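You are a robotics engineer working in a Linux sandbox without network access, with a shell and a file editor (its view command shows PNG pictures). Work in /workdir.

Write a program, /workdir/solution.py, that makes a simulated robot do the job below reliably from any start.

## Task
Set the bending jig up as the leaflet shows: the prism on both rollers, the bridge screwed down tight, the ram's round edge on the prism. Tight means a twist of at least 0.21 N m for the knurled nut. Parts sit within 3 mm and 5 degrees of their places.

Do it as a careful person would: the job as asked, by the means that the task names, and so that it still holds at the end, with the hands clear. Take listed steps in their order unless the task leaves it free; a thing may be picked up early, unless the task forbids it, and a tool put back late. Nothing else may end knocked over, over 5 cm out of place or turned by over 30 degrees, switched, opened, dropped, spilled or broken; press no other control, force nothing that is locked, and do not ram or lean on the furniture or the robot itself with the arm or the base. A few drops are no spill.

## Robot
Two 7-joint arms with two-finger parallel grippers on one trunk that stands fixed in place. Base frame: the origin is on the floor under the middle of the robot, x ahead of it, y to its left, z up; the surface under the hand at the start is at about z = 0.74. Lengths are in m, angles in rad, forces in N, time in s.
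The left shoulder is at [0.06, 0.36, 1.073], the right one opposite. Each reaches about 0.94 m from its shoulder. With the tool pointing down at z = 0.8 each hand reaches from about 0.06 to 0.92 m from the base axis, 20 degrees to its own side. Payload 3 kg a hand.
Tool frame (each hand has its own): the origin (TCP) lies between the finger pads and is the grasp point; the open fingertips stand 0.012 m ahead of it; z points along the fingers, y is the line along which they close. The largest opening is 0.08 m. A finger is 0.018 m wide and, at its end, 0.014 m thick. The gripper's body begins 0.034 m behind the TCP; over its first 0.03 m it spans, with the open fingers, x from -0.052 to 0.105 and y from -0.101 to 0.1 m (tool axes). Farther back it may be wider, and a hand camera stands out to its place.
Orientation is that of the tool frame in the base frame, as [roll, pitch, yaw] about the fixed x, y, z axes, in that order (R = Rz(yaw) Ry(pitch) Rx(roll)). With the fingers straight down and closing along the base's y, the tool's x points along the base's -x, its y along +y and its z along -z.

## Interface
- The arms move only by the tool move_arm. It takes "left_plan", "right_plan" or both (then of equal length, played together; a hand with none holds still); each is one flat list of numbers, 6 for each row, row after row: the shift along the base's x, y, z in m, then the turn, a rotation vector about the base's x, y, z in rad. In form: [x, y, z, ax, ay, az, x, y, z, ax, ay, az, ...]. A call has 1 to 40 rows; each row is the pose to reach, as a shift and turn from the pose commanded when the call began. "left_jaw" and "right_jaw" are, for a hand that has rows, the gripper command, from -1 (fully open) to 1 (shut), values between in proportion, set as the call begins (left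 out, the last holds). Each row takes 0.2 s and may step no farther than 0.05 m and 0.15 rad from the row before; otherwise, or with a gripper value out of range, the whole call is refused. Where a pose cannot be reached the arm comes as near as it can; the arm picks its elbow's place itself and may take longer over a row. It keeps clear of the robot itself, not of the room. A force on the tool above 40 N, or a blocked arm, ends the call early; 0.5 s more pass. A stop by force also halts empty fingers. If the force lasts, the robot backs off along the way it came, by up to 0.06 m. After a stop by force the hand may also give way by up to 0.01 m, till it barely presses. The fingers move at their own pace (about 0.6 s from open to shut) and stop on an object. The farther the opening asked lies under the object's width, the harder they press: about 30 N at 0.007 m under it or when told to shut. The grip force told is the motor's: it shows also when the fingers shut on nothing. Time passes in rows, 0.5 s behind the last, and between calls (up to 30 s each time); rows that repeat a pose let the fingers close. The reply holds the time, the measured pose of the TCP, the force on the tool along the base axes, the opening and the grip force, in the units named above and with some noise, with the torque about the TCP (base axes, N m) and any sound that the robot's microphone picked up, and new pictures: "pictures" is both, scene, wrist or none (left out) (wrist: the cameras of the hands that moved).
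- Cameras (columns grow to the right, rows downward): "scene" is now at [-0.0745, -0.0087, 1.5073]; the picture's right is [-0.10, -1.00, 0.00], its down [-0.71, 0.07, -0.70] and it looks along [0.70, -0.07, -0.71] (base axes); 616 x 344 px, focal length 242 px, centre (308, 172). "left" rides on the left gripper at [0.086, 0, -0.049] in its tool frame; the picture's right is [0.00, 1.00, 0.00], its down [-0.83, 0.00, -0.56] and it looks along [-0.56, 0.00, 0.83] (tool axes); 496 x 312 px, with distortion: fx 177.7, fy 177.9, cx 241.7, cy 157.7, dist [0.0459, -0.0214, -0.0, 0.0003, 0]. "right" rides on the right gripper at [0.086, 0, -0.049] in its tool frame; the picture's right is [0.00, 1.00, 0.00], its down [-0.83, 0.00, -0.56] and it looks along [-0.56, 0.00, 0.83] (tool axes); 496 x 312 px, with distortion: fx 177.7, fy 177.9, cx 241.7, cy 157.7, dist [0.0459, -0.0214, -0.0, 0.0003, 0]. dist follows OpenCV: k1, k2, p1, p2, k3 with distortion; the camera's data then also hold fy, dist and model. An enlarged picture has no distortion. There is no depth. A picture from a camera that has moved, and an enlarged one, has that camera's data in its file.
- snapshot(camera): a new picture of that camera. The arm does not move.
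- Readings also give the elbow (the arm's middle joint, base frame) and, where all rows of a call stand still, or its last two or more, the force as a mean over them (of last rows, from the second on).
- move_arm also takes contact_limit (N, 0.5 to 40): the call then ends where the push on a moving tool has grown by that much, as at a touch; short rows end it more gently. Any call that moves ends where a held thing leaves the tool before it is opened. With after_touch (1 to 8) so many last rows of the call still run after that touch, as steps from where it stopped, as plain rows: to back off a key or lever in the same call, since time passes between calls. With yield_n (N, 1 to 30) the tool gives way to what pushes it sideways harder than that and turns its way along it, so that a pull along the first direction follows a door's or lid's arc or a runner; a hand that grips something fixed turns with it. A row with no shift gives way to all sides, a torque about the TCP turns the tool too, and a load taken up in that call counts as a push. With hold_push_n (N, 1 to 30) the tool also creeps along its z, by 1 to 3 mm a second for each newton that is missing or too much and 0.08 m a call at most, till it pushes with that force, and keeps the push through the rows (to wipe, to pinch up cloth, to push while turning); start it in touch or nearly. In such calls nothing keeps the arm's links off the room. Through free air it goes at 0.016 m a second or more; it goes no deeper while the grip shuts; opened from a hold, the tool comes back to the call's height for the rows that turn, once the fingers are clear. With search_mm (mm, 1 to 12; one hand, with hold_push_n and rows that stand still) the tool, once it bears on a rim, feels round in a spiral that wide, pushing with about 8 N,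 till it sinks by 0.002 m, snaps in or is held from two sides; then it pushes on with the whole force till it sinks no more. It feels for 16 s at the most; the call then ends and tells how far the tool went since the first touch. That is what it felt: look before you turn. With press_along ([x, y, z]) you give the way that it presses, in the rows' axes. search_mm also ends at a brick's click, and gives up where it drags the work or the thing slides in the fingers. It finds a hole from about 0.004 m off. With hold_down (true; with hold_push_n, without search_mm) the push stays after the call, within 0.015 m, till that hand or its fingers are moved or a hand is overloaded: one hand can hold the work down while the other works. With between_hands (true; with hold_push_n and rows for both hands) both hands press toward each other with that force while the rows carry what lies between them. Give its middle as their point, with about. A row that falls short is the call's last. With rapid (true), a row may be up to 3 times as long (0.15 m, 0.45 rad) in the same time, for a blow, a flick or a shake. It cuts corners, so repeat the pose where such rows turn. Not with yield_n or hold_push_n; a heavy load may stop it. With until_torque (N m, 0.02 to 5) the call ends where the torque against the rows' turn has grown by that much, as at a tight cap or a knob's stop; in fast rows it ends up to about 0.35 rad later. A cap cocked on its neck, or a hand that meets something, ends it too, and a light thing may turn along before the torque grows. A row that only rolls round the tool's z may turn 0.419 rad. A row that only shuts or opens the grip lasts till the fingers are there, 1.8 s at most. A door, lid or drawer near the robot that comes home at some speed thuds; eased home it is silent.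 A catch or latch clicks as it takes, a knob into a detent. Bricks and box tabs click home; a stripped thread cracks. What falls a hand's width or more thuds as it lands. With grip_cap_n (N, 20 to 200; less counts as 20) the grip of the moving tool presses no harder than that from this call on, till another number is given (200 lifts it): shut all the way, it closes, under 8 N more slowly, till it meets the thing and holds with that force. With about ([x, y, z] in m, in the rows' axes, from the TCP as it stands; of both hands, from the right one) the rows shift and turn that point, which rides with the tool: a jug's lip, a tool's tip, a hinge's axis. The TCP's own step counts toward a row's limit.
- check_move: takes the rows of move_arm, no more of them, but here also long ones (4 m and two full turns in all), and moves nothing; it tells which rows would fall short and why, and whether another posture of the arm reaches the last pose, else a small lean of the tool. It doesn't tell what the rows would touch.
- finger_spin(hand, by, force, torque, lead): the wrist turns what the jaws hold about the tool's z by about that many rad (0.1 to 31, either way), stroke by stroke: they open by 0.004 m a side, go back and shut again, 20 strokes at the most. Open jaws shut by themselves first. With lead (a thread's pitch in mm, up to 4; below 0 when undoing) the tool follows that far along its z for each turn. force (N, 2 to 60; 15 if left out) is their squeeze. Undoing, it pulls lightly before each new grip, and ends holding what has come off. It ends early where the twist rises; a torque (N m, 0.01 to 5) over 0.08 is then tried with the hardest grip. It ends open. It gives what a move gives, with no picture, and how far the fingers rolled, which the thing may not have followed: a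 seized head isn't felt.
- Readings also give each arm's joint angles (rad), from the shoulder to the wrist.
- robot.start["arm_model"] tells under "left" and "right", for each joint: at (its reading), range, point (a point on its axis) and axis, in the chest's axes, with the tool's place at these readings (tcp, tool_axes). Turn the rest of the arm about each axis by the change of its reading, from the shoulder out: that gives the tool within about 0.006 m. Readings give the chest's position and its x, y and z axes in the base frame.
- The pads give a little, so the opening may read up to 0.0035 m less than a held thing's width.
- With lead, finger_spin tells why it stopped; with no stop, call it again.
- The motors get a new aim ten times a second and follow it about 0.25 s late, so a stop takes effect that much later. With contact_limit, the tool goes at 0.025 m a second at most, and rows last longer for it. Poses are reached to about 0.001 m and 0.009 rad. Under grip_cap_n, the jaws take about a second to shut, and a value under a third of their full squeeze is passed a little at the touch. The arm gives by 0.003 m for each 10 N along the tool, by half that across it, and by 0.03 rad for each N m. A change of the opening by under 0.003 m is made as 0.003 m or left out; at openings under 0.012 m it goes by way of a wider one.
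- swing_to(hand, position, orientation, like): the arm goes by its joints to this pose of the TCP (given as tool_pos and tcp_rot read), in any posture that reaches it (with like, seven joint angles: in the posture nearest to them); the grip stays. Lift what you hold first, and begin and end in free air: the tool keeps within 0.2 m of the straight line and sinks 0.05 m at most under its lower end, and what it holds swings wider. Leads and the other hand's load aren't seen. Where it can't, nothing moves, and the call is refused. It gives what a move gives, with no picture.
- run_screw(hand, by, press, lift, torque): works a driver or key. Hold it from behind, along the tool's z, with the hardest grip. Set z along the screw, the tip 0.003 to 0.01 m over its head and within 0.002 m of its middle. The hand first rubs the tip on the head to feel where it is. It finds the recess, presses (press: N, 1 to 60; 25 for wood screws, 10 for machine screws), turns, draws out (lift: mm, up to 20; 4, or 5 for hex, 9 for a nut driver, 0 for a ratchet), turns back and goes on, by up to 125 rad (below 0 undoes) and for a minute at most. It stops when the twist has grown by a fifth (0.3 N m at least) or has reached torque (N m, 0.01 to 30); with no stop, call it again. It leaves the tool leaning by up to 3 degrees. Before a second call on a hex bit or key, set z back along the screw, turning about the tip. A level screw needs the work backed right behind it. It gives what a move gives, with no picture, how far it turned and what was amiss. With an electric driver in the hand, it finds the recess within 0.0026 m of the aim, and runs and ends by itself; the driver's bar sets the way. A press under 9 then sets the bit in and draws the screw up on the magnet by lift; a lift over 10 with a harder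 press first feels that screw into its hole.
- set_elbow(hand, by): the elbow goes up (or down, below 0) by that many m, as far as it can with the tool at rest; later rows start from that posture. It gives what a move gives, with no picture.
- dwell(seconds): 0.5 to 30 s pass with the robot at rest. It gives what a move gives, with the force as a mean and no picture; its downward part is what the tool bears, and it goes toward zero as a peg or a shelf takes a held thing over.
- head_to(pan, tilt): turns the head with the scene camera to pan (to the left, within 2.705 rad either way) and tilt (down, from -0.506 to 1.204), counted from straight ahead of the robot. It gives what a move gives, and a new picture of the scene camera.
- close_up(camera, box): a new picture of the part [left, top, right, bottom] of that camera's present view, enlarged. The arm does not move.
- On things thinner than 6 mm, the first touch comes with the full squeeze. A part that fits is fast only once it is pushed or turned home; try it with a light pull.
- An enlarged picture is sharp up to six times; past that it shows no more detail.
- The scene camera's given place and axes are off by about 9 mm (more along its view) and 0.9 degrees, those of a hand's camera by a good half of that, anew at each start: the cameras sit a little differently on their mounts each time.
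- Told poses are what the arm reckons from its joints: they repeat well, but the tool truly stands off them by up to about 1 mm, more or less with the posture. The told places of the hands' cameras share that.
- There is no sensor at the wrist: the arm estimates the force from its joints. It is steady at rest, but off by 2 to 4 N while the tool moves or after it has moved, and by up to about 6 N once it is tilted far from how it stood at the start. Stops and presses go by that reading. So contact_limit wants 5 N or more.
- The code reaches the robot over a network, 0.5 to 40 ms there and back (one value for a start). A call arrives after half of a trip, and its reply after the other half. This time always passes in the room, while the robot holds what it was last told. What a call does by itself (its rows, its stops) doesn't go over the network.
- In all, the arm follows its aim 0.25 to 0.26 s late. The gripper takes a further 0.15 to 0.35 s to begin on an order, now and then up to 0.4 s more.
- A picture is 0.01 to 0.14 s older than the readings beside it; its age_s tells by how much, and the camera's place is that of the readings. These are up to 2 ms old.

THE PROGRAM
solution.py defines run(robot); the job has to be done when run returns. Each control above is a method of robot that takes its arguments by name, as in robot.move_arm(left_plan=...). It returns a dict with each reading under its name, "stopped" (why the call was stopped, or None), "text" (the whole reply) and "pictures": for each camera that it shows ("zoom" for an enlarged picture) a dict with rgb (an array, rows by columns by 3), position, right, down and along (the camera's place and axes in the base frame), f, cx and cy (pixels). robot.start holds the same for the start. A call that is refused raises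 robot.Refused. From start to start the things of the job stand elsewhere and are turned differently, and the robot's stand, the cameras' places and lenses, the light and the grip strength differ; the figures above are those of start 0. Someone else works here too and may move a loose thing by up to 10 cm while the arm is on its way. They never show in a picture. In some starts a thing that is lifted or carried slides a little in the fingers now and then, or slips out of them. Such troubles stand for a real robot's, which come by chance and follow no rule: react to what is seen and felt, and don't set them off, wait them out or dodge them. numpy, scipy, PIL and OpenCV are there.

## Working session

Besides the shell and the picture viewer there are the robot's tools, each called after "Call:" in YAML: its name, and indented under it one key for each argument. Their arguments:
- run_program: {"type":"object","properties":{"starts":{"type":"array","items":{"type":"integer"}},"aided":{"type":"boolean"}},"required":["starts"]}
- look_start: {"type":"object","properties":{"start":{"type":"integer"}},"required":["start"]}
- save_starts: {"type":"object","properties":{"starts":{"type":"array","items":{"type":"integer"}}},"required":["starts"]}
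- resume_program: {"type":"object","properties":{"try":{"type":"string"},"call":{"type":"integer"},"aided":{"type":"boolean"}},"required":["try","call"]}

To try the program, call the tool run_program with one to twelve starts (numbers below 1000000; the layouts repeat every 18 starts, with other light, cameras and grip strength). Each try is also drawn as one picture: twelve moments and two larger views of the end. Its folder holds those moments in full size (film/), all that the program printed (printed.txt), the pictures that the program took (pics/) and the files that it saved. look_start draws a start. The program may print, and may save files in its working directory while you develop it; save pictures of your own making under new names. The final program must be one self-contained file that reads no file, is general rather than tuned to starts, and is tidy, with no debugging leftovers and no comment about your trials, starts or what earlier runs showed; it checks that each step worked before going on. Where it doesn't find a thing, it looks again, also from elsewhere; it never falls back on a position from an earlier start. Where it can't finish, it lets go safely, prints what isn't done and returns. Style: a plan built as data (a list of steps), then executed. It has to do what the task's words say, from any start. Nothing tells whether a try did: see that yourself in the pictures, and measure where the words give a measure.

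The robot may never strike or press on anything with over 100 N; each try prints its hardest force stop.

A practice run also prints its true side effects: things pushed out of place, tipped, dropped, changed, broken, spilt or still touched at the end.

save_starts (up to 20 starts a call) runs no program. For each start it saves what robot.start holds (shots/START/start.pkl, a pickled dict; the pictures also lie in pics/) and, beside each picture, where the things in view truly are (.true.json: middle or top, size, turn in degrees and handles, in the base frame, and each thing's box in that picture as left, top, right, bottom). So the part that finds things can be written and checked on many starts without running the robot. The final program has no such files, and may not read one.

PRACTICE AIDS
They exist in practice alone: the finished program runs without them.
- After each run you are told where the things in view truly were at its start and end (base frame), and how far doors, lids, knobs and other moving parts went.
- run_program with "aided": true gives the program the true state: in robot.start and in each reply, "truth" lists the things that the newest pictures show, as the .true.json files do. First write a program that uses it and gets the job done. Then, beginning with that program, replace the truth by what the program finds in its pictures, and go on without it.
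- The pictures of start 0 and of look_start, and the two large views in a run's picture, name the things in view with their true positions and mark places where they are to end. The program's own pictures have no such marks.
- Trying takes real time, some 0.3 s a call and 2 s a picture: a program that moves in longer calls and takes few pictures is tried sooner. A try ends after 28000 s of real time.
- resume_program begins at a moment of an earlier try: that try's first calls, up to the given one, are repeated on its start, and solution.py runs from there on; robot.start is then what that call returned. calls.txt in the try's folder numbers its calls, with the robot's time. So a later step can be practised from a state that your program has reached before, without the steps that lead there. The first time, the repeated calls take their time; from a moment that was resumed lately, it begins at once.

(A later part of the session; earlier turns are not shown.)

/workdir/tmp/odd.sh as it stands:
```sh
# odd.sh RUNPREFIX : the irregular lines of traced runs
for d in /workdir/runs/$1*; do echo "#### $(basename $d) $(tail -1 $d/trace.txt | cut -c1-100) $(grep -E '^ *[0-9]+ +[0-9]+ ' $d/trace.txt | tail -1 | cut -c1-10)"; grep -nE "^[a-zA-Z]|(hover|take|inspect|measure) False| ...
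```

```bash
cd /workdir; cat src/f_*.py; cat tmp/rp.py
```

```text
# ---------------------------------------------------------------- knowing where things are

COUNTS = {"jig": 1, "leaflet": 1, "board": 1, "holder": 1, "prism": 1, "bridge": 1, "ram": 1, "nut": 2, "roller": 2}
SMALL = ("ram", "nut", "roller")
SURE = dict.fromkeys(COUNTS, 1.15) | {"leaflet": 0.85}
STEADY, ANY_WAY = (0.003, 0.003, 0.001, 0.01, 0.01, 0.08), (0.005, 0.005, 0.007, 0.25, 0.25, 0.2)
ASTRAY = np.array([0.0025, 0.0025, 0.0015, 0.005, 0.005, 0.01])  # how far an arm's reckoning changes with its posture


def viewpoint(arm, point, yaw, z):
    """A pose of the tool at a height, from which its camera looks at a point."""
    for pitch in deg([0, 10, 20]):
        tool = tool_pose((0, 0, 0), yaw, -pitch * Y)
        way, eye = (tool @ CAMERA)[:3, 2:].T
        tool = frame(point - eye - way * (point[2] - z - eye[2]) / way[2]) @ tool
        if arm.chain.span(tool) < 0.7:
            break
    return tool


def misfit(thing, pose):
    """The distance and the angle between a part and a pose, leaving aside turns that don't change it."""
    return np.linalg.norm(thing.middle - thing.at(pose).middle), apart(aligned(thing.kind, thing.pose, pose), pose)[1]


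class Lookout:
    """Keeps the room's things in step with what the cameras show."""

    def __init__(self, robot):
        self.room, self.scene = Room(), Camera(robot, "scene")
        self.arms = [Arm(robot, hand, self.room) for hand in HANDS]
        self.phantoms = {kind: [] for kind in COUNTS}  # places where a closer look showed no such thing

    def use(self, arm):
        """Leaves the table to one arm, with the jig where that arm reckons it to stand."""
        for other in self.arms:
            if other is not arm:
                other.park()
        if arm is not None and arm.jig is not None:
            self.room.jig.pose = arm.jig

    def goes_to(self, arm, pose):
        """Takes an open hand to a pose, if it has a way there."""
        way = route(self.room, arm.chain, arm.q, arm.pose, pose, hand_parts(0.08))
        if way:
            self.use(arm)
            arm.travel(pose, 0.08)
        return bool(way)

    def views_from(self, arm, poses):
        return (arm.look() for pose in poses if self.goes_to(arm, pose))

    def overview(self):
        self.use(None)
        return self.scene.take(corners((0.36, 1.0), (-0.5, 0.5), (LEVEL,)))

    def other_views(self):
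        yield self.scene.take()
        for arm in self.arms:
            stops = ((0.4, 0.35, 0), (0.6, 0.35, 0), (0.62, 0.18, -50), (0.6, 0.05, 30), (0.4, 0.05, 0))
            yield from self.views_from(arm, [tool_pose((x, arm.side * y, LEVEL + 0.24), deg(arm.side * yaw))
                                             for x, y, yaw in stops])

    def missing(self, kinds):
        return [kind for kind in kinds if sum(t.kind == kind for t in self.room.things) < COUNTS[kind]]

    def survey(self, kinds):
        """Finds the things of some kinds anew: from above, and then from elsewhere."""
        first, room = self.overview(), self.room
        before = [t for t in room.things if t.kind in kinds and t.seat is None and not t.aloft]
        room.things, room.area = [t for t in room.things if t not in before], table_top(first)
        for view in itertools.chain([first], self.other_views()):
            for kind in self.missing(kinds):
                for thing in self.sightings(view, kind, [t for t in before if t.kind == kind]):
                    room.things += [thing] * (not room.taken(thing))
                    if not self.missing([kind]):
                        break
            if not self.missing(kinds):
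                break

    def sightings(self, view, kind, guesses):
        """The things of a kind that a view shows, the likeliest first; small ones have to show enlarged too."""
        for merit, thing in search(view, kind, self.room.things, self.room.area, guesses):
            if kind in SMALL and merit > SURE[kind] - 0.25:
                alike = [guess for guess in guesses if np.linalg.norm(guess.middle - thing.middle) < 0.02]
                closer, area = view.closer(thing.surroundings), around(thing.middle, 0.06)
                found = search(closer, kind, self.room.things, area, alike + [thing])
                merit, thing = next(m for m in found + [(0, thing)] if np.linalg.norm(m[1].middle - thing.middle) < 0.03)
            misled = sum(np.linalg.norm(phantom - thing.middle) < 0.02 for phantom in self.phantoms[kind])
            if merit > SURE[kind] + 0.3 * misled:
                yield thing

    def find_things(self):
        """Finds the jig, learns from it how the three cameras sit, and then finds all the rest."""
        room, views = self.room, []
        self.survey(["jig", "leaflet"])
        if not room.loose("jig"):
            raise Trouble("the jig isn't in sight")
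        jig = room.jig = room.loose("jig")[0]
        jig.pose = jig.pose @ turn(Z, np.pi * (jig.pose[0, 1] < 0))
        for arm in self.arms:
            arm.jig, arm.camera.mount.pose = None, np.eye(4)
            poses = [viewpoint(arm, jig.place + 0.03 * Z, deg(yaw - 20 * arm.side), LEVEL + 0.21)
                     for yaw in (0, -50, 50)]
            seen = list(self.views_from(arm, poses))
            if len(seen) < 2 or np.median(calibrate(seen, jig, room.besides(jig))) < 0.5:
                raise Trouble(f"the {arm.hand} camera doesn't show the jig well")
            arm.jig, views = jig.pose, views + seen
        calibrate([self.overview()], jig, [])
        self.survey(list(COUNTS)[1:])
        self.adjust(views)

    def adjust(self, views, skip=None):
        """Fits the things on the table to the views that show them from near by."""
        for thing in self.room.besides(skip):
            near = [view for view in views if view.inside(view.project(thing.hull)).mean() > 0.45
                    and thing.distance(view.pose[None, :3, 3]) < 0.33]
            seen, others = thing.at(thing.pose), self.room.besides(thing)
            if not near or thing.aloft or thing.kind in ("jig", "leaflet"):
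                continue
            if max(refine(seen, near, others, ON_TABLE, 3)) > 0.7:
                thing.pose = seen.pose
            elif thing.kind in ("board", "holder", "prism", "bridge"):
                for merit, seen in search(near[0], thing.kind, others, around(thing.middle, 0.2))[:1]:
                    thing.pose = seen.pose if merit > SURE[thing.kind] + 0.2 else thing.pose

    def locate(self, arm, part):
        """Finds a part anew near where it was, and fits the things round it; one that doesn't show is forgotten."""
        view, others, found = arm.look(), self.room.besides(part), [part]
        if not part.aloft:
            self.adjust([view], part)
            found = [thing for merit, thing in search(view, part.kind, others, around(part.middle, 0.15), [part])
                     if merit > SURE[part.kind] - 0.15 and not self.room.taken(thing, part)]
        if not found:
            self.phantoms[part.kind] += [part.middle] * (not part.views)
            raise Trouble(f"the {part.kind} isn't where it was")
        seen = min(found, key=lambda thing: np.linalg.norm(thing.middle - part.middle))
        part.views *= bool(np.linalg.norm(seen.middle - part.middle) < 0.008)
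        view = arm.look(seen.surroundings)
        closer = search(view, "nut", others, around(seen.middle, 0.03)) if part.kind == "nut" else []
        levels = [t for _, t in settle(seen, view.pose[:3, 3], others) if abs(t.bottom - seen.bottom) > 0.002]
        guesses = [seen] if part.aloft else [thing for _, thing in closer[:1]] + [seen] + levels
        if not self.measure(part, view, guesses):
            self.room.things = others if part.aloft else self.room.things
            raise Trouble(f"the {part.kind} doesn't show well")

    def study(self, part):
        """Looks at a part from two sides; tells whether a hand got to see it."""
        for arm in sorted(self.arms, key=lambda arm: np.linalg.norm(arm.chain.shoulder - part.middle)):
            ahead, sides = heading(part.middle - arm.chain.shoulder), []
            for yaw, z in itertools.product(deg([-30, 30, 0, -60, 60]), (0.15, 0.19, 0.23)):
                pose = viewpoint(arm, part.middle, ahead + yaw, LEVEL + z)
                eye = (pose @ CAMERA)[:3, 3]
                hidden = np.any([thing.hides(eye, part.hull) for thing in self.room.besides(part)], axis=0)
                if yaw not in sides and hidden.mean() < 0.55 and self.goes_to(arm, pose):
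                    self.locate(arm, part)
                    sides.append(yaw)
                if len(sides) == 2:
                    return True
        return bool(part.views)

    def measure(self, part, view, guesses):
        """Fits a part to a close view and to the last ones, as it lay or else any way; tells whether it's there."""
        others, fits = self.room.besides(part), []
        series = [(0, part.views[-2:] + [view])] + [(0.05, [view])] * bool(part.views)
        freedoms = (0, STEADY, 3), (0.08, ANY_WAY, 8)
        for (doubt, spread, starts), (alone, views), guess in itertools.product(freedoms, series, guesses):
            seen = part.at(guess.pose)
            support = refine(seen, views, others, spread, starts, widths=CLOSE)
            sunk, way = max(LEVEL - seen.bottom, 0), view.pose[:3, 3] - seen.middle
            if min(support) > 0.5:
                fits.append((np.mean(support) - doubt - alone - 25 * sunk, frame(way * sunk / way[2]) @ seen.pose, views))
            if min(support) > (0.92 if part.kind == "nut" else 0.85) or max(support) < 0.2:
                break
        if fits:
            _, pose, part.views = max(fits, key=lambda found: found[0])
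            part.pose = aligned(part.kind, pose, part.pose)
        return bool(fits)

    def measure_load(self, arm, view):
        """Fits what a hand holds to a view of its camera: as it was held, or else slid and swung ever farther."""
        pinch, fits = view.tool @ shift(z=0.005), []
        tries = (0.003, 0.15, 1, CLOSE[3:]), (0.003, 0.15, 4, CLOSE), (0.008, 0.45, 12, CLOSE), (0.012, 1.2, 40, CLOSE)
        for n, (slide, swing, starts, widths) in enumerate(tries):
            seen, spread = arm.load.at(view.tool @ arm.load.pose), (slide, 0.0005, slide, 0.02, swing, 0.02)
            support = refine(seen, [view], self.room.things, spread, starts, pinch, widths, least=0)[0]
            fits.append((support - 0.03 * n, seen.pose))
            if max(merit for merit, _ in fits) > (0.8 if n else 0.88):
                break
        merit, pose = max(fits, key=lambda found: found[0])
        if merit < 0.55:
            raise Trouble(f"the {arm.load.kind} doesn't show in the {arm.hand} hand")
        arm.load.pose = inv(view.tool) @ pose

    def measure_jig(self, arm, views, skip=None):
        """Fits the jig to views of a hand's camera, with the help of the bridge and the nuts that are on it."""
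        jig, about, fits = self.room.jig, arm.jig @ shift(z=0.06), []
        marks = [thing for thing in self.room.seated("bridge") + self.room.seated("nut") if thing is not skip]
        others = self.room.things + ([arm.load.at(views[0].tool @ arm.load.pose)] if arm.load else [])
        for doubt, scale, starts, widths in ((0, 1, 4, CLOSE), (0.05, 3, 24, WIDE[:2] + CLOSE[1:])):
            jig.pose = arm.jig
            support = np.mean(refine(jig, views, others, scale * ASTRAY, starts, about, widths, marks, 0))
            fits.append((support - doubt, jig.pose))
            if support > 0.7:
                break
        support, jig.pose = max(fits, key=lambda found: found[0])
        if support < 0.4:
            raise Trouble("the jig doesn't show where it stood")
        if arm.load and arm.load.kind == "nut":  # the bridge has some play on the posts
            refine(jig, views, others, ASTRAY / 5, 1, about, CLOSE[2:])

    def follow_jig(self, before):
        """Takes over, for both arms, how the jig is seen to have moved along the table."""
        change = inv(before) @ self.room.jig.pose
        for arm in self.arms:
            arm.jig = arm.jig @ shift(*change[:2, 3]) @ turn(Z, heading(change[:, 0]))

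    def check_jig(self):
        """Looks from above whether the jig has been pushed, with all that sits in it."""
        view, jig, before, fits = self.overview(), self.room.jig, self.arms[-1].jig, []
        marks = [thing for thing in self.room.things if thing.seat is not None]
        found = search(view, "jig", self.room.loose("leaflet"), around(jig.place, 0.25))
        guesses = [(before, 0.3, 0), (before, 1, 0.1)] + [(aligned("jig", t.pose, before), 1, 0.1) for _, t in found[:1]]
        for jig.pose, scale, doubt in guesses:
            spread = scale * np.array([0.01, 0.01, 0, 0, 0, 0.15])
            support = refine(jig, [view], self.room.things, spread, 8, None, WIDE, marks, 0)[0]
            fits.append((support - doubt, jig.pose))
        jig.pose = max(fits, key=lambda found: found[0])[1]
        distance, angle = apart(jig.pose, before)
        if distance > 0.004 or angle > deg(2):
            self.follow_jig(before)
        jig.pose = self.arms[-1].jig

    def inspect(self, arm, part):
        """Looks at a part in the jig; tells whether it lies on its seat, and gives it as it is seen."""
        views = [arm.look(), arm.look(part.hull)]
        self.measure_jig(arm, views, part)
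        self.follow_jig(arm.jig)
        if part.kind == "roller" and (snagged := self.snagged(part, views[1])):
            return False, snagged
        seen, spread = part.at(part.pose), (0.001, 0.001, 0.004, 0.03, 0.03, 0.03)
        support = refine(seen, views, self.room.besides(part), spread, 4, widths=CLOSE)
        distance, angle = misfit(seen, part.pose)
        return max(support) > 0.5 and distance < 0.0028 and angle < deg(5), seen

    def snagged(self, roller, view):
        """The roller with one end on a stop of its saddle, if its ends look like that rather than seated."""
        fits, spread = [], (0.0005, 0.0005, 0.0004, 0.006, 0, 0.01)
        for k in (0, -1, 1):
            pose = roller.pose @ shift(0, 0.0022 * k, 0.0036 * abs(k)) @ turn(X, 0.122 * k)
            ends = Thing("roller", roller_shape(sides=False), pose)
            support = refine(ends, [view], self.room.besides(roller), spread, 6, pose, CLOSE[1:], least=0)[0]
            fits.append((support - 0.1 * abs(k), roller.at(ends.pose) if k else None))
        return max(fits, key=lambda found: found[0])[1]

    def follow_nut(self, arm, nut):
        """Sees, from the hand that stands round a nut, where its post is and how far down it has come."""
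        seen, view = nut.at(nut.pose), arm.look(nut.surroundings)
        if refine(seen, [view], self.room.besides(nut), (0.002, 0.002, 0.003, 0, 0, 0), 6, widths=CLOSE)[0] > 0.6:
            x, y, z = seen.place - nut.place
            nut.jig.pose, nut.seat = shift(x, y) @ nut.jig.pose, shift(z=z) @ nut.seat
        if np.linalg.norm((nut.jig.pose - arm.jig)[:2, 3]) > 0.008:
            raise Trouble("the jig has shifted")
# helpers to rebuild views/state from a traced run
from data import *
class Run:
    def __init__(s,name):
        s.d=(glob.glob('/workdir/runs/'+name)+glob.glob('/workdir/runs/'+name+'*'))[0]; s.L=pictures(s.d); s.start=pickle.load(open(s.d+'/start.pkl','rb'))
        R=type('R',(),dict(start=s.start)); s.job=g.Job(R)
    def state(s,n):
        f=[f for f in sorted(glob.glob(s.d+'/state_*.pkl')) if int(f[-7:-4])<n][-1]; S=pickle.load(open(f,'rb')); room=s.job.room; room.things=[]
        for k,p,seat in S[:-1]:
            room.things.append(g.Thing(k,g.SHAPES[k],p) if seat is None else g.Seated(k,room.things[0],seat))
        room.jig=room.things[0] if room.things else None
        for a,(m,j) in zip(s.job.arms,S[-1]): a.camera.mount.pose=m; a.jig=j
        return room
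    def view(s,n,gap=None):
        e=s.L[n]
        if e['cam']=='scene': return g.View(e['pic'],s.job.scene.mount)
        a=s.job.arms[g.HANDS.index(e['cam'])]; v=g.View(e['pic'],a.camera.mount); v.tool=v.told@g.inv(g.CAMERA); v.arm=a
        v.hand=[g.Thing('fingers',s,v.tool) for s in (g.finger_shape(gap or 0.08),g.PALM)]; return v
def show(ims,cols=2,w=744):
    ims=[cv2.resize(i,(w,int(w*0.629)),interpolation=cv2.INTER_AREA) for i in ims]
    while len(ims)%cols: ims.append(ims[0]*0)
    cv2.imwrite('/workdir/tmp/m.png',(np.vstack([np.hstack(ims[i:i+cols]) for i in range(0,len(ims),cols)]))[:,:,::-1])
def ov(v,things,screens=(),text=''):
    im=cv2.resize(v.rgb,None,fx=2,fy=2,interpolation=cv2.INTER_CUBIC)
    for t in things:
        e=g.Edges(v,t,0.001,list(screens)+v.hand,spacing=5)
        if not len(e.points): continue
        w=max(1.2,0.0005/e.scale); wh,wt=e.nearest(e.offsets(),w); ok=(wt>0)&(np.abs(wh)<w)
        for p,o in zip(e.pixels,ok):
            q=(p+.5)*2-.5; cv2.circle(im,(int(q[0]*16),int(q[1]*16)),24,(0,255,0) if o else (255,0,0),-1,cv2.LINE_AA,4)
    cv2.putText(im,str(text),(5,25),0,0.8,(255,255,0),2); return im
def T6(v): v=np.array(v,float); return g.frame(v[:3]/1000,g.rot(np.radians(v[3:])))
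```

```bash
cd /workdir; sh tmp/odd.sh 026 150 | awk '!s[$0]++' | cut -c1-150 | grep -v "hack drop\|HACK" | head -230
```

```text
#### 026_start12 Not done: lay the left roller in its saddle; lay the prism on the rollers; set the bridge on the pos  221  476 
18:      roller [569.5, 220.6, 760.8] yaw 81 tilt 0 err [-0.5, -0.4, -0.2] tilt 90 (cpu 25)
30:  24   49 choose_grip NONE 
35:  30   89 choose_grip NONE 
36:  30   89 choose_grip NONE 
44:  38  110  move False {} rows 7 at [806.5, -350.5, 833.7] yaw 30 lean 35 short 7.8 mm 0.01 F [ 1.4 -1.2  0.3] T [0.01 0.1  0.05] q [-0.52  0.9   0.
69:      roller [569.6, 222.6, 760.8] yaw 80 tilt 0 err [-0.4, -0.4, -0.2] tilt 90 (cpu 24)
70:  63  136 recover done (cpu 27)
78:   [75 t=179] HEARD thud
93:      roller [620.3, 509.2, 745.0] yaw 81 tilt 0 err [-1.7, -1.8, 0.0] tilt 90 (cpu 24)
94:  86  184 recover done (cpu 27)
118:   [121 t=260] HEARD thud
132:      roller [663.1, 134.5, 760.8] yaw 88 tilt 0 err [0.1, 4.5, -2.2] tilt 90 (cpu 29)
133: 146  318 recover done (cpu 32)
136:lay the left roller in its saddle: the roller isn't where it was
147:      roller [663.1, 134.5, 760.8] yaw 88 tilt 0 err [0.1, 4.5, -2.2] tilt 90 (cpu 28)
148: 173  383 recover done (cpu 32)
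151:lay the left roller in its saddle: the roller isn't where it was
154: 197  450   relax [-1.124  0.436  1.874  2.459 -0.543  0.888  1.138] 
155:lay the left roller in its saddle: the left arm has no clear way
157: 199  452  relax [-1.124  0.436  1.874  2.459 -0.543  0.888  1.138] 
158:lay the left roller in its saddle: the left arm has no clear way
160: 201  454  relax [-1.124  0.436  1.874  2.459 -0.543  0.888  1.138] 
161:lay the left roller in its saddle: the left arm has no clear way
163: 203  456  relax [-1.124  0.436  1.874  2.459 -0.543  0.888  1.138] 
164:lay the left roller in its saddle: the left arm has no clear way
166: 205  459  relax [-1.124  0.436  1.874  2.459 -0.543  0.888  1.138] 
167:lay the left roller in its saddle: the left arm has no clear way
168: 207  461 relax [-1.124  0.436  1.874  2.459 -0.543  0.888  1.138] 
169:let go and take the hands clear: the left arm has no clear way
171: 209  463  relax [-1.124  0.436  1.874  2.459 -0.543  0.888  1.138] 
172:let go and take the hands clear: the left arm has no clear way
174: 211  465  relax [-1.124  0.436  1.874  2.459 -0.543  0.888  1.138] 
175:let go and take the hands clear: the left arm has no clear way
177: 213  467  relax [-1.124  0.436  1.874  2.459 -0.543  0.888  1.138] 
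178:let go and take the hands clear: the left arm has no clear way
180: 215  469  relax [-1.124  0.436  1.874  2.459 -0.543  0.888  1.138] 
181:let go and take the hands clear: the left arm has no clear way
183: 217  471  relax [-1.124  0.436  1.874  2.459 -0.543  0.888  1.138] 
184:let go and take the hands clear: the left arm has no clear way
186: 219  473  relax [-1.124  0.436  1.874  2.459 -0.543  0.888  1.138] 
187:let go and take the hands clear: the left arm has no clear way
189: 221  476  relax [-1.124  0.436  1.874  2.459 -0.543  0.888  1.138] 
190:let go and take the hands clear: the left arm has no clear way
191:Not done: lay the left roller in its saddle; lay the prism on the rollers; set the bridge on the posts; set a nut on the far post; set a nut on th
#### 026_start13 Not done: set the bridge on the posts; set a nut on the far post; set a nut on the near post; stand  1116 2085 
18:      roller [644.8, 200.7, 760.8] yaw 68 tilt 0 err [5.8, -1.3, -0.2] tilt 90 (cpu 20)
25:  24   49 choose_grip NONE 
30:  30   83 choose_grip NONE 
31:  30   83 choose_grip NONE 
39:  38  106  move False {} rows 7 at [749.6, -346.0, 833.0] yaw 15 lean 0 short 7.5 mm 0.00 F [ 1.   0.1 -0.5] T [-0.01  0.04  0.01] q [-0.18  0.74  
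42:  41  107 choose_grip NONE 
43:  41  107 choose_grip right [731.8, -302.6, 759.9] yaw -71 lean 10 > [434.9, 168.0, 759.9] yaw 60 lean 9 op 52 rough 
66:   [68 t=159] HEARD thud
81:      roller [644.2, 200.5, 760.8] yaw 68 tilt 0 err [5.2, -1.5, -0.2] tilt 90 (cpu 18)
82:  79  167 recover done (cpu 21)
104:      roller [644.7, 200.6, 760.8] yaw 67 tilt 0 err [4.7, -1.4, -0.2] tilt 90 (cpu 18)
105: 101  212 recover done (cpu 21)
129:   [136 t=281] HEARD thud
143:      roller [613.7, 29.0, 745.0] yaw 78 tilt 0 err [2.7, 0.0, 0.0] tilt 90 (cpu 19)
144: 146  292 recover done (cpu 22)
146: 146  292 choose_grip NONE 
151: 152  322 choose_grip NONE 
152: 152  322 choose_grip right [612.2, 30.1, 755.5] yaw 79 lean 0 > [420.0, -180.0, 755.5] yaw 30 lean 0 op 80 rough 
169:      roller [613.8, 29.1, 745.0] yaw 77 tilt 0 err [2.8, 0.1, 0.0] tilt 90 (cpu 19)
170: 173  356 recover done (cpu 23)
172: 173  356 choose_grip NONE 
177: 179  387 choose_grip NONE 
178: 179  387 choose_grip right [612.2, 29.8, 755.5] yaw 78 lean 0 > [420.0, -180.0, 755.5] yaw 30 lean 0 op 80 rough 
201: 218  452 inspect False roller [608.3, -58.6, 784.4] yaw -90 tilt 7 err [-0.7, 1.4, 4.4] tilt 90 
202:lay the left roller in its saddle: the roller doesn't sit right
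213:      nut [524.1, 55.0, 747.5] yaw 0 tilt 0 err [3.1, 1.0, 0.5] tilt 0 (cpu 19)
214: 226  463 recover done (cpu 22)
248: 269  556  aim [606.8, -77.0, 814.5] yaw 90 lean 0 (cpu 19)
249: 271  560 insert [607.0, -76.5, 813.6] yaw 90 lean 1 F [1.7 1.  3.4] (cpu 19)
256: 279  569 hover False 
274:      nut [520.9, 54.9, 747.5] yaw 0 tilt 0 err [-0.1, 0.9, 0.5] tilt 0 (cpu 21)
275: 314  620 recover done (cpu 25)
279: 318  632 hover False 
280: 318  632 choose_grip NONE 
283: 322  643 hover False 
286: 326  654 hover False 
287: 326  654 choose_grip NONE 
290: 330  665 hover False 
294: 337  682  measure False [0.08] bridge [501.9, 57.0, 754.3] yaw 128 tilt 7 err [-3.1, -5.0, -2.7] tilt 40 
295: 338  684 take False gap 51.8 
298: 341  686 hover False 
302: 347  696  measure False [0.19] bridge [502.8, 61.6, 761.6] yaw 128 tilt 10 err [-2.2, -0.4, 4.6] tilt 40 
303: 348  699 take False gap 51.8 
307: 354  707  measure False [0.18] bridge [502.9, 61.7, 761.9] yaw 128 tilt 10 err [-2.1, -0.3, 4.9] tilt 40 
308: 355  710 take False gap 51.8 
312: 361  719  measure False [0.24] bridge [502.8, 61.6, 762.1] yaw 128 tilt 10 err [-2.2, -0.4, 5.1] tilt 40 
313: 362  722 take False gap 51.8 
317: 368  731  measure False [0.22] bridge [502.8, 61.4, 762.4] yaw 128 tilt 10 err [-2.2, -0.6, 5.4] tilt 40 
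318: 369  734 take False gap 51.8 
322: 375  744  measure False [0.27] bridge [502.7, 61.4, 762.6] yaw 128 tilt 10 err [-2.3, -0.6, 5.6] tilt 40 
323: 376  746 take False gap 51.8 
327: 382  755  measure False [0.23] bridge [502.6, 61.3, 762.8] yaw 128 tilt 10 err [-2.4, -0.7, 5.8] tilt 40 
328: 383  758 take False gap 51.8 
332: 389  767  measure False [0.25] bridge [502.5, 61.3, 762.9] yaw 128 tilt 11 err [-2.5, -0.7, 5.9] tilt 40 
333: 390  770 take False gap 51.8 
337: 396  778  measure False [0.25] bridge [502.4, 61.2, 763.0] yaw 128 tilt 11 err [-2.6, -0.8, 6.0] tilt 40 
338: 397  781 take False gap 51.8 
339:set the bridge on the posts: the bridge can't be taken where it lies
348:      nut [521.5, 55.1, 747.5] yaw -0 tilt 0 err [0.5, 1.1, 0.5] tilt 0 (cpu 28)
349: 417  826 recover done (cpu 30)
354: 424  845  measure False [0.24] bridge [502.3, 61.1, 763.1] yaw 128 tilt 11 err [-2.7, -0.9, 6.1] tilt 40 
355: 425  847 take False gap 51.8 
359: 431  856  measure False [0.27] bridge [502.5, 61.4, 763.1] yaw 128 tilt 11 err [-2.5, -0.6, 6.1] tilt 40 
360: 432  859 take False gap 51.8 
364: 438  868  measure False [0.27] bridge [502.4, 61.4, 763.2] yaw 128 tilt 11 err [-2.6, -0.6, 6.2] tilt 40 
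365: 439  872 take False gap 51.8 
369: 445  881  measure False [0.29] bridge [502.4, 61.4, 763.2] yaw 128 tilt 11 err [-2.6, -0.6, 6.2] tilt 40 
370: 446  885 take False gap 51.8 
374: 452  894  measure False [0.26] bridge [502.4, 61.4, 763.3] yaw 128 tilt 11 err [-2.6, -0.6, 6.3] tilt 40 
375: 453  898 take False gap 51.8 
379: 459  907  measure False [0.28] bridge [502.5, 61.4, 763.3] yaw 128 tilt 12 err [-2.5, -0.6, 6.3] tilt 40 
380: 460  910 take False gap 51.8 
384: 466  920  measure False [0.27] bridge [502.5, 61.5, 763.3] yaw 128 tilt 12 err [-2.5, -0.5, 6.3] tilt 40 
385: 467  923 take False gap 51.8 
389: 473  933  measure False [0.26] bridge [502.6, 61.5, 763.3] yaw 128 tilt 12 err [-2.4, -0.5, 6.3] tilt 40 
390: 474  936 take False gap 51.8 
394: 480  946  measure False [0.24] bridge [502.6, 61.5, 763.3] yaw 128 tilt 12 err [-2.4, -0.5, 6.3] tilt 40 
395: 481  949 take False gap 51.8 
399: 487  958  measure False [0.28] bridge [502.5, 61.3, 763.2] yaw 128 tilt 12 err [-2.5, -0.7, 6.2] tilt 40 
400: 488  961 take False gap 51.8 
404: 494  970  measure False [0.26] bridge [502.6, 61.4, 763.2] yaw 128 tilt 12 err [-2.4, -0.6, 6.2] tilt 40 
405: 495  974 take False gap 51.8 
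409: 501  983  measure False [0.24] bridge [502.5, 61.4, 763.2] yaw 128 tilt 12 err [-2.5, -0.6, 6.2] tilt 40 
410: 502  986 take False gap 51.8 
414: 508  996  measure False [0.22] bridge [502.4, 61.4, 763.3] yaw 128 tilt 12 err [-2.6, -0.6, 6.3] tilt 40 
415: 509  999 take False gap 51.8 
419: 515 1008  measure False [0.22] bridge [502.3, 61.5, 763.3] yaw 128 tilt 12 err [-2.7, -0.5, 6.3] tilt 40 
420: 516 1012 take False gap 51.8 
421:set the bridge on the posts: the bridge can't be taken where it lies
430:      nut [521.5, 55.0, 747.5] yaw 0 tilt 0 err [0.5, 1.0, 0.5] tilt 0 (cpu 23)
431: 537 1054 recover done (cpu 26)
436: 544 1072  measure False [0.23] bridge [502.3, 61.4, 763.3] yaw 128 tilt 12 err [-2.7, -0.6, 6.3] tilt 40 
437: 545 1074 take False gap 51.8 
441: 551 1081  measure False [0.24] bridge [502.3, 61.4, 763.4] yaw 128 tilt 12 err [-2.7, -0.6, 6.4] tilt 40 
442: 552 1083 take False gap 51.8 
446: 558 1091  measure False [0.23] bridge [502.3, 61.3, 763.4] yaw 128 tilt 12 err [-2.7, -0.7, 6.4] tilt 40 
447: 559 1093 take False gap 51.8 
451: 565 1101  measure False [0.26] bridge [502.3, 61.3, 763.4] yaw 128 tilt 12 err [-2.7, -0.7, 6.4] tilt 40 
452: 566 1103 take False gap 51.8 
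456: 572 1111  measure False [0.26] bridge [502.4, 61.4, 763.4] yaw 128 tilt 12 err [-2.6, -0.6, 6.4] tilt 40 
457: 573 1113 take False gap 51.8 
461: 579 1122  measure False [0.16] bridge [502.3, 61.5, 763.3] yaw 128 tilt 12 err [-2.7, -0.5, 6.3] tilt 40 
462: 580 1125 take False gap 51.8 
466: 586 1134  measure False [0.24] bridge [502.3, 61.3, 763.3] yaw 128 tilt 12 err [-2.7, -0.7, 6.3] tilt 40 
467: 587 1137 take False gap 51.8 
471: 593 1144  measure False [0.2] bridge [502.3, 61.4, 763.2] yaw 128 tilt 12 err [-2.7, -0.6, 6.2] tilt 40 
472: 594 1147 take False gap 51.8 
476: 600 1154  measure False [0.18] bridge [502.3, 61.5, 763.2] yaw 128 tilt 12 err [-2.7, -0.5, 6.2] tilt 40 
477: 601 1157 take False gap 51.8 
481: 607 1164  measure False [0.18] bridge [502.4, 61.6, 763.2] yaw 128 tilt 12 err [-2.6, -0.4, 6.2] tilt 40 
482: 608 1167 take False gap 51.8 
486: 614 1174  measure False [0.25] bridge [502.5, 61.5, 763.2] yaw 128 tilt 12 err [-2.5, -0.5, 6.2] tilt 40 
487: 615 1177 take False gap 51.8 
491: 621 1184  measure False [0.18] bridge [502.6, 61.5, 763.2] yaw 128 tilt 12 err [-2.4, -0.5, 6.2] tilt 40 
492: 622 1187 take False gap 51.8 
496: 628 1195  measure False [0.18] bridge [502.5, 61.5, 763.2] yaw 128 tilt 12 err [-2.5, -0.5, 6.2] tilt 40 
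497: 629 1197 take False gap 51.8 
501: 635 1204  measure False [0.24] bridge [502.5, 61.5, 763.2] yaw 128 tilt 12 err [-2.5, -0.5, 6.2] tilt 40 
502: 636 1207 take False gap 51.8 
503:set the bridge on the posts: the bridge can't be taken where it lies
512:      nut [521.2, 55.0, 747.5] yaw 0 tilt 0 err [0.2, 1.0, 0.5] tilt 0 (cpu 18)
513: 658 1241 recover done (cpu 20)
518: 665 1261  measure False [0.23] bridge [502.3, 61.3, 763.3] yaw 128 tilt 13 err [-2.7, -0.7, 6.3] tilt 40 
519: 666 1264 take False gap 51.8 
523: 672 1272  measure False [0.26] bridge [502.4, 61.4, 763.2] yaw 128 tilt 13 err [-2.6, -0.6, 6.2] tilt 40 
524: 673 1275 take False gap 51.8 
528: 679 1284  measure False [0.27] bridge [502.4, 61.4, 763.2] yaw 128 tilt 13 err [-2.6, -0.6, 6.2] tilt 40 
529: 680 1287 take False gap 51.8 
533: 686 1296  measure False [0.25] bridge [502.4, 61.3, 763.2] yaw 128 tilt 13 err [-2.6, -0.7, 6.2] tilt 40 
534: 687 1299 take False gap 51.8 
538: 693 1308  measure False [0.22] bridge [502.3, 61.4, 763.3] yaw 128 tilt 13 err [-2.7, -0.6, 6.3] tilt 40 
539: 694 1311 take False gap 51.8 
543: 700 1320  measure False [0.26] bridge [502.3, 61.4, 763.3] yaw 128 tilt 13 err [-2.7, -0.6, 6.3] tilt 40 
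544: 701 1324 take False gap 51.8 
548: 707 1332  measure False [0.27] bridge [502.3, 61.4, 763.3] yaw 128 tilt 13 err [-2.7, -0.6, 6.3] tilt 40 
549: 708 1336 take False gap 51.8 
553: 714 1345  measure False [0.22] bridge [502.3, 61.4, 763.3] yaw 128 tilt 13 err [-2.7, -0.6, 6.3] tilt 40 
554: 715 1348 take False gap 51.8 
558: 721 1357  measure False [0.2] bridge [502.3, 61.4, 763.3] yaw 128 tilt 12 err [-2.7, -0.6, 6.3] tilt 40 
559: 722 1360 take False gap 51.8 
563: 728 1370  measure False [0.23] bridge [502.3, 61.4, 763.3] yaw 128 tilt 12 err [-2.7, -0.6, 6.3] tilt 40 
564: 729 1373 take False gap 51.8 
568: 735 1382  measure False [0.26] bridge [502.3, 61.4, 763.2] yaw 128 tilt 12 err [-2.7, -0.6, 6.2] tilt 40 
569: 736 1385 take False gap 51.8 
573: 742 1394  measure False [0.22] bridge [502.3, 61.4, 763.2] yaw 128 tilt 12 err [-2.7, -0.6, 6.2] tilt 40 
574: 743 1398 take False gap 51.8 
578: 749 1406  measure False [0.25] bridge [502.5, 61.4, 763.2] yaw 128 tilt 12 err [-2.5, -0.6, 6.2] tilt 40 
579: 750 1410 take False gap 51.8 
583: 756 1419  measure False [0.27] bridge [502.4, 61.4, 763.2] yaw 128 tilt 12 err [-2.6, -0.6, 6.2] tilt 40 
584: 757 1422 take False gap 51.8 
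585:set the bridge on the posts: the bridge can't be taken where it lies
594:      nut [521.3, 54.9, 747.5] yaw 0 tilt 0 err [0.3, 0.9, 0.5] tilt 0 (cpu 27)
595: 778 1466 recover done (cpu 30)
600: 785 1486  measure False [0.29] bridge [502.4, 61.6, 763.3] yaw 128 tilt 12 err [-2.6, -0.4, 6.3] tilt 40 
601: 786 1489 take False gap 51.8 
605: 792 1497  measure False [0.26] bridge [502.3, 61.5, 763.3] yaw 128 tilt 12 err [-2.7, -0.5, 6.3] tilt 40 
606: 793 1500 take False gap 51.8 
610: 799 1509  measure False [0.23] bridge [502.3, 61.4, 763.3] yaw 128 tilt 13 err [-2.7, -0.6, 6.3] tilt 40 
611: 800 1512 take False gap 51.8 
615: 806 1521  measure False [0.26] bridge [502.3, 61.4, 763.3] yaw 128 tilt 13 err [-2.7, -0.6, 6.3] tilt 40 
616: 807 1524 take False gap 51.8 
620: 813 1532  measure False [0.21] bridge [502.3, 61.3, 763.3] yaw 128 tilt 13 err [-2.7, -0.7, 6.3] tilt 40 
621: 814 1536 take False gap 51.8 
625: 820 1545  measure False [0.25] bridge [502.4, 61.4, 763.3] yaw 128 tilt 13 err [-2.6, -0.6, 6.3] tilt 40 
626: 821 1549 take False gap 51.8 
630: 827 1558  measure False [0.18] bridge [502.4, 61.4, 763.3] yaw 128 tilt 13 err [-2.6, -0.6, 6.3] tilt 40 
631: 828 1561 take False gap 51.8 
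635: 834 1570  measure False [0.21] bridge [502.3, 61.4, 763.3] yaw 128 tilt 13 err [-2.7, -0.6, 6.3] tilt 40 
636: 835 1573 take False gap 51.8 
640: 841 1582  measure False [0.17] bridge [502.4, 61.4, 763.3] yaw 128 tilt 13 err [-2.6, -0.6, 6.3] tilt 40 
641: 842 1586 take False gap 51.8 
645: 848 1595  measure False [0.29] bridge [502.5, 61.4, 763.3] yaw 128 tilt 12 err [-2.5, -0.6, 6.3] tilt 40 
646: 849 1598 take False gap 51.8 
650: 855 1607  measure False [0.25] bridge [502.6, 61.4, 763.2] yaw 128 tilt 12 err [-2.4, -0.6, 6.2] tilt 40 
651: 856 1610 take False gap 51.8 
655: 862 1619  measure False [0.23] bridge [502.5, 61.5, 763.2] yaw 128 tilt 12 err [-2.5, -0.5, 6.2] tilt 40 
656: 863 1622 take False gap 51.8 
660: 869 1632  measure False [0.24] bridge [502.5, 61.5, 763.2] yaw 128 tilt 12 err [-2.5, -0.5, 6.2] tilt 40 
661: 870 1635 take False gap 51.8 
665: 876 1644  measure False [0.24] bridge [502.4, 61.4, 763.2] yaw 128 tilt 12 err [-2.6, -0.6, 6.2] tilt 40 
666: 877 1647 take False gap 51.8 
667:set the bridge on the posts: the bridge can't be taken where it lies
676:      nut [521.9, 55.2, 747.5] yaw -0 tilt 0 err [0.9, 1.2, 0.5] tilt 0 (cpu 27)
677: 898 1691 recover done (cpu 30)
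```

```bash
cd /workdir; cat tmp/trace.py tmp/logwrap.py | cut -c1-220; cat tmp/pv.py
```

```text
def _pv(T): return np.round(np.r_[T[:3,3]*1000,np.degrees(rotvec(T))],1).tolist()
def _ds(T):
    y,l=yaw_and_lean(T); return '%s yaw %.0f lean %.0f'%(np.round(T[:3,3]*1000,1).tolist(),np.degrees(y),np.degrees(np.linalg.norm(l)))
SPY=[None]; DEPTH=[0]
_print=print
def print(*a): _log(*a); _print(' '.join(map(str,a))[:110])
def _p(*a): _log('%4d %4.0f'%(SPY[0].n,SPY[0].clock),' '*DEPTH[0]+' '.join(str(x) for x in a))
def _err(t):
    tr=[x for x in (SPY[0].truth or []) if KINDS.get(x['name'])==t.kind]
    if not tr and t.kind in('jig','leaflet'): tr=[x for x in (SPY[0].start.get('truth') or []) if KINDS.get(x['name'])==t.kind]
    if not tr: return ''
    u=min(tr,key=lambda x:np.linalg.norm(np.array(x['centre'])-t.middle))
    return 'err %s tilt %s'%(np.round((t.middle-u['centre'])*1000,1).tolist(),u['tilt'])
def _th(t): return '%s %s yaw %.0f tilt %.0f %s'%(t.kind,np.round(t.middle*1000,1).tolist(),np.degrees(heading(t.pose[:,0])),np.degrees(angle_between(t.pose[:3,2],Z)),_err(t))
def _wrap(cls,name,after=None,before=None):
    f=getattr(cls,name) if cls else globals()[name]
    def w(*a,**k):
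        old=SPY[0].tag; SPY[0].tag=name
        if before: _p(name,'>',before(*a,**k))
        DEPTH[0]+=1; t0=time.process_time()
        try: r=f(*a,**k)
        finally: DEPTH[0]-=1; SPY[0].tag=old
        if after:
            s=after(r,*a,**k)
            if s is not None: _p(name,s,'(cpu %.0f)'%(time.process_time()-t0) if time.process_time()-t0>8 else '')
        return r
    if cls: setattr(cls,name,w)
    else: globals()[name]=w
LAST=[None]
def _ref(r,*a,**k): LAST[0]=np.round(r,2).tolist()
_wrap(None,'refine',_ref)
_wrap(None,'calibrate',lambda r,v,j,*a:'%s mount %s jig %s'%(np.round(r,2),_pv(v[0].mount.pose),_th(j)))
_wrap(None,'choose_grip',lambda r,*a,**k:r and '%s %s > %s op %.0f %s'%(r.arm.hand,_ds(r.grasp),_ds(r.goal@r.pose),r.opening*1000,'rough' if a[4:] else '') or 'NONE')
_wrap(None,'choose_stance',lambda r,*a:'%s %s'%(r[0].hand,np.degrees(r[2:]).round()))
_wrap(None,'misfit',lambda r,t,p:'%.1f mm %.1f deg %s sup %s'%(r[0]*1000,np.degrees(r[1]),np.round((t.middle-t.at(p).middle)*1000,1),LAST[0]))
_wrap(Lookout,'survey',lambda r,s,k:'\n      '.join(['']+[_th(t) for t in s.room.things if t.kind in k and t.seat is None]))
_wrap(Lookout,'measure',lambda r,s,p,v,gs:'%s %s %s'%(r,np.round([supports([Edges(w,p,.001,s.room.besides(p)+w.hand)])[0] for w in (p.views if r else [v])],2).tolist(),_th(p))); _wrap(Lookout,'study',lambda *a:'done',lam
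_wrap(None,'choose_push',lambda r,*a,**k:r and '%s %s by %s'%(r.arm.hand,_ds(r.grasp),np.round((r.goal-r.part.pose)[:3,3],3)) or 'NONE')
_wrap(Lookout,'measure_load',lambda r,s,a,v:'%s %s %s'%(LAST[0],_pv(a.load.pose),_err(a.load.at(v.tool@a.load.pose))))
_wrap(Lookout,'measure_jig',lambda r,s,a,v,*x:'%s d %s %s tool %s'%(LAST[0],_pv(inv(a.jig)@s.room.jig.pose),_err(s.room.jig),_ds(v[0].tool)))
_wrap(Lookout,'inspect',lambda r,*a:'%s %s'%(r[0],'' if r[0] else _th(r[1])))
_wrap(Lookout,'follow_nut',lambda r,s,a,n:'gap %.1f %s h %.1f d %s'%(a.gap*1000,LAST[0],(n.seat[2,3]-NUT_Z)*1000,np.round((n.jig.place-a.jig[:3,3])*1000,1)[:2]))
_wrap(Job,'stroke',lambda r,s,st,q:'turn %.1f met %s grip %s'%(st.yaw-r[0].yaw,r[1] and round(r[1],1),SPY[0].grip))
_wrap(Lookout,'check_jig',lambda r,s:'%s %s'%(LAST[0],_th(s.room.jig)))
_wrap(Job,'hover',lambda r,*a:r); _wrap(Job,'take',lambda r,s,g:'%s gap %.1f'%(r,g.arm.gap*1000))
_wrap(Job,'aim',lambda r,*a:_ds(r)); _wrap(Job,'insert',lambda r,s,a,seat:'%s F %s'%(_ds(a.pose),a.force))
_wrap(Job,'recover',lambda *a:'done',lambda *a:''); _wrap(Job,'set_down',lambda *a:'done',lambda *a:''); _wrap(Arm,'relax',lambda r,a:a.q)
_wrap(Arm,'move',lambda r,a,p,*x,**k:None if r and 'hold_push_n' not in k or 'torque grew' in (a.stop or '') else '%s %s rows %d at %s short %.1f mm %.2f F %s T %s q %s'%(r,k,len(p),_ds(a.pose),apart(a.pose,p[-1])[0]*100
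for _i,_s in enumerate(PLAN):
    def _mk(s):
        def f(job,*a):
            _p('=====',s.name)
            try: pickle.dump([(t.kind,t.pose,t.seat) for t in job.room.things]+[[(x.camera.mount.pose,x.jig) for x in job.arms]],open('state_%03d.pkl'%SPY[0].n,'wb'))
            except Exception as e: print(e)
            try: return s.action(job,*a)
            except Exception as e:
                if not isinstance(e,Trouble): _log(traceback.format_exc())
                raise
        return f
    PLAN[_i]=_s._replace(action=_mk(_s))
_run=run
def run(robot):
    SPY[0]=Spy(robot)
    try: _run(SPY[0])
    except Exception: print(traceback.format_exc())


import pickle, time, traceback
def _log(*a):
    with open('trace.txt','a') as h: h.write(' '.join(map(str,a))+'\n')
class Spy:
    """Development wrapper: logs pictures, readings and truth."""
    def __init__(s,robot):
        s._r=robot; s.start=robot.start; s.Refused=robot.Refused; s.log=[]; s.truth=robot.start.get('truth'); s.n=0; s.tag=''; s.clock=0; s.grip=0
        pickle.dump(robot.start,open('start.pkl','wb'))
    def __getattr__(s,name):
        def call(**kw):
            r=getattr(s._r,name)(**kw); s.n+=1; s.clock=r.get('clock',s.clock)
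            pics=r.get('pictures') or {}
            if kw.get('until_torque'): s.grip=max(r.get('left_finger_force',0),r.get('right_finger_force',0))
            if pics:
                s.truth=r.get('truth')
                e=dict(n=s.n,cam=kw.get('camera'),tag=s.tag,truth=s.truth,reply={k:v for k,v in r.items() if k not in('pictures','text','truth')})
                pickle.dump(e,open('pics.pkl','ab'))
            if r.get('stopped') and 'torque grew' not in r['stopped']: _log('   [%d t=%.0f] STOP'%(s.n,s.clock),r['stopped'][:90])
            if r.get('heard'): _log('   [%d t=%.0f] HEARD'%(s.n,s.clock),r['heard'])
            return r
        return call
KINDS={'support roller':'roller','concrete prism':'prism','blue bridge':'bridge','loading ram':'ram','knurled nut':'nut','parts board':'board','wooden holder':'holder','bending jig base':'jig','leaflet':'leaflet'}
def true_thing(t):
    k=KINDS[t['name']]; yaw=deg(t['yaw']); c=np.array(t['centre'])
    R=rot(Z*yaw)
    if k=='ram': R=R@rot(Y*deg(t['tilt']))
    if k=='roller': R=rot(Z*(yaw+np.pi/2))@rot(Z*np.pi/2)
    if k=='roller': R=rot(Z*yaw)
    mid=SHAPES[k].bounds.mean(axis=0)
    if k=='board': mid=np.array([0,0,0.01])
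    return Thing(k,SHAPES[k],frame(c-R@mid,R))
# pv.py RUN n1 n2 ... : montage of program pictures by call number
from data import *
d=(glob.glob('/workdir/runs/'+sys.argv[1])+glob.glob('/workdir/runs/'+sys.argv[1]+'*'))[0]; L=pictures(d)
ims=[]
for n in map(int,sys.argv[2:]):
    n=max(k for k in L if k<=n); im=np.ascontiguousarray(L[n]['pic']['rgb']); im=cv2.resize(im,(744,468),interpolation=cv2.INTER_AREA if im.shape[1]>744 else cv2.INTER_CUBIC)
    cv2.putText(im,'%d %s %s'%(n,L[n]['cam'],L[n]['tag']),(5,20),0,0.6,(255,0,0),2); ims.append(im)
if len(ims)%2 and len(ims)>1: ims.append(ims[0]*0)
cv2.imwrite('/workdir/tmp/m.png',(np.vstack([np.hstack(ims[i:i+2]) for i in range(0,len(ims),2)]))[:,:,::-1])
```

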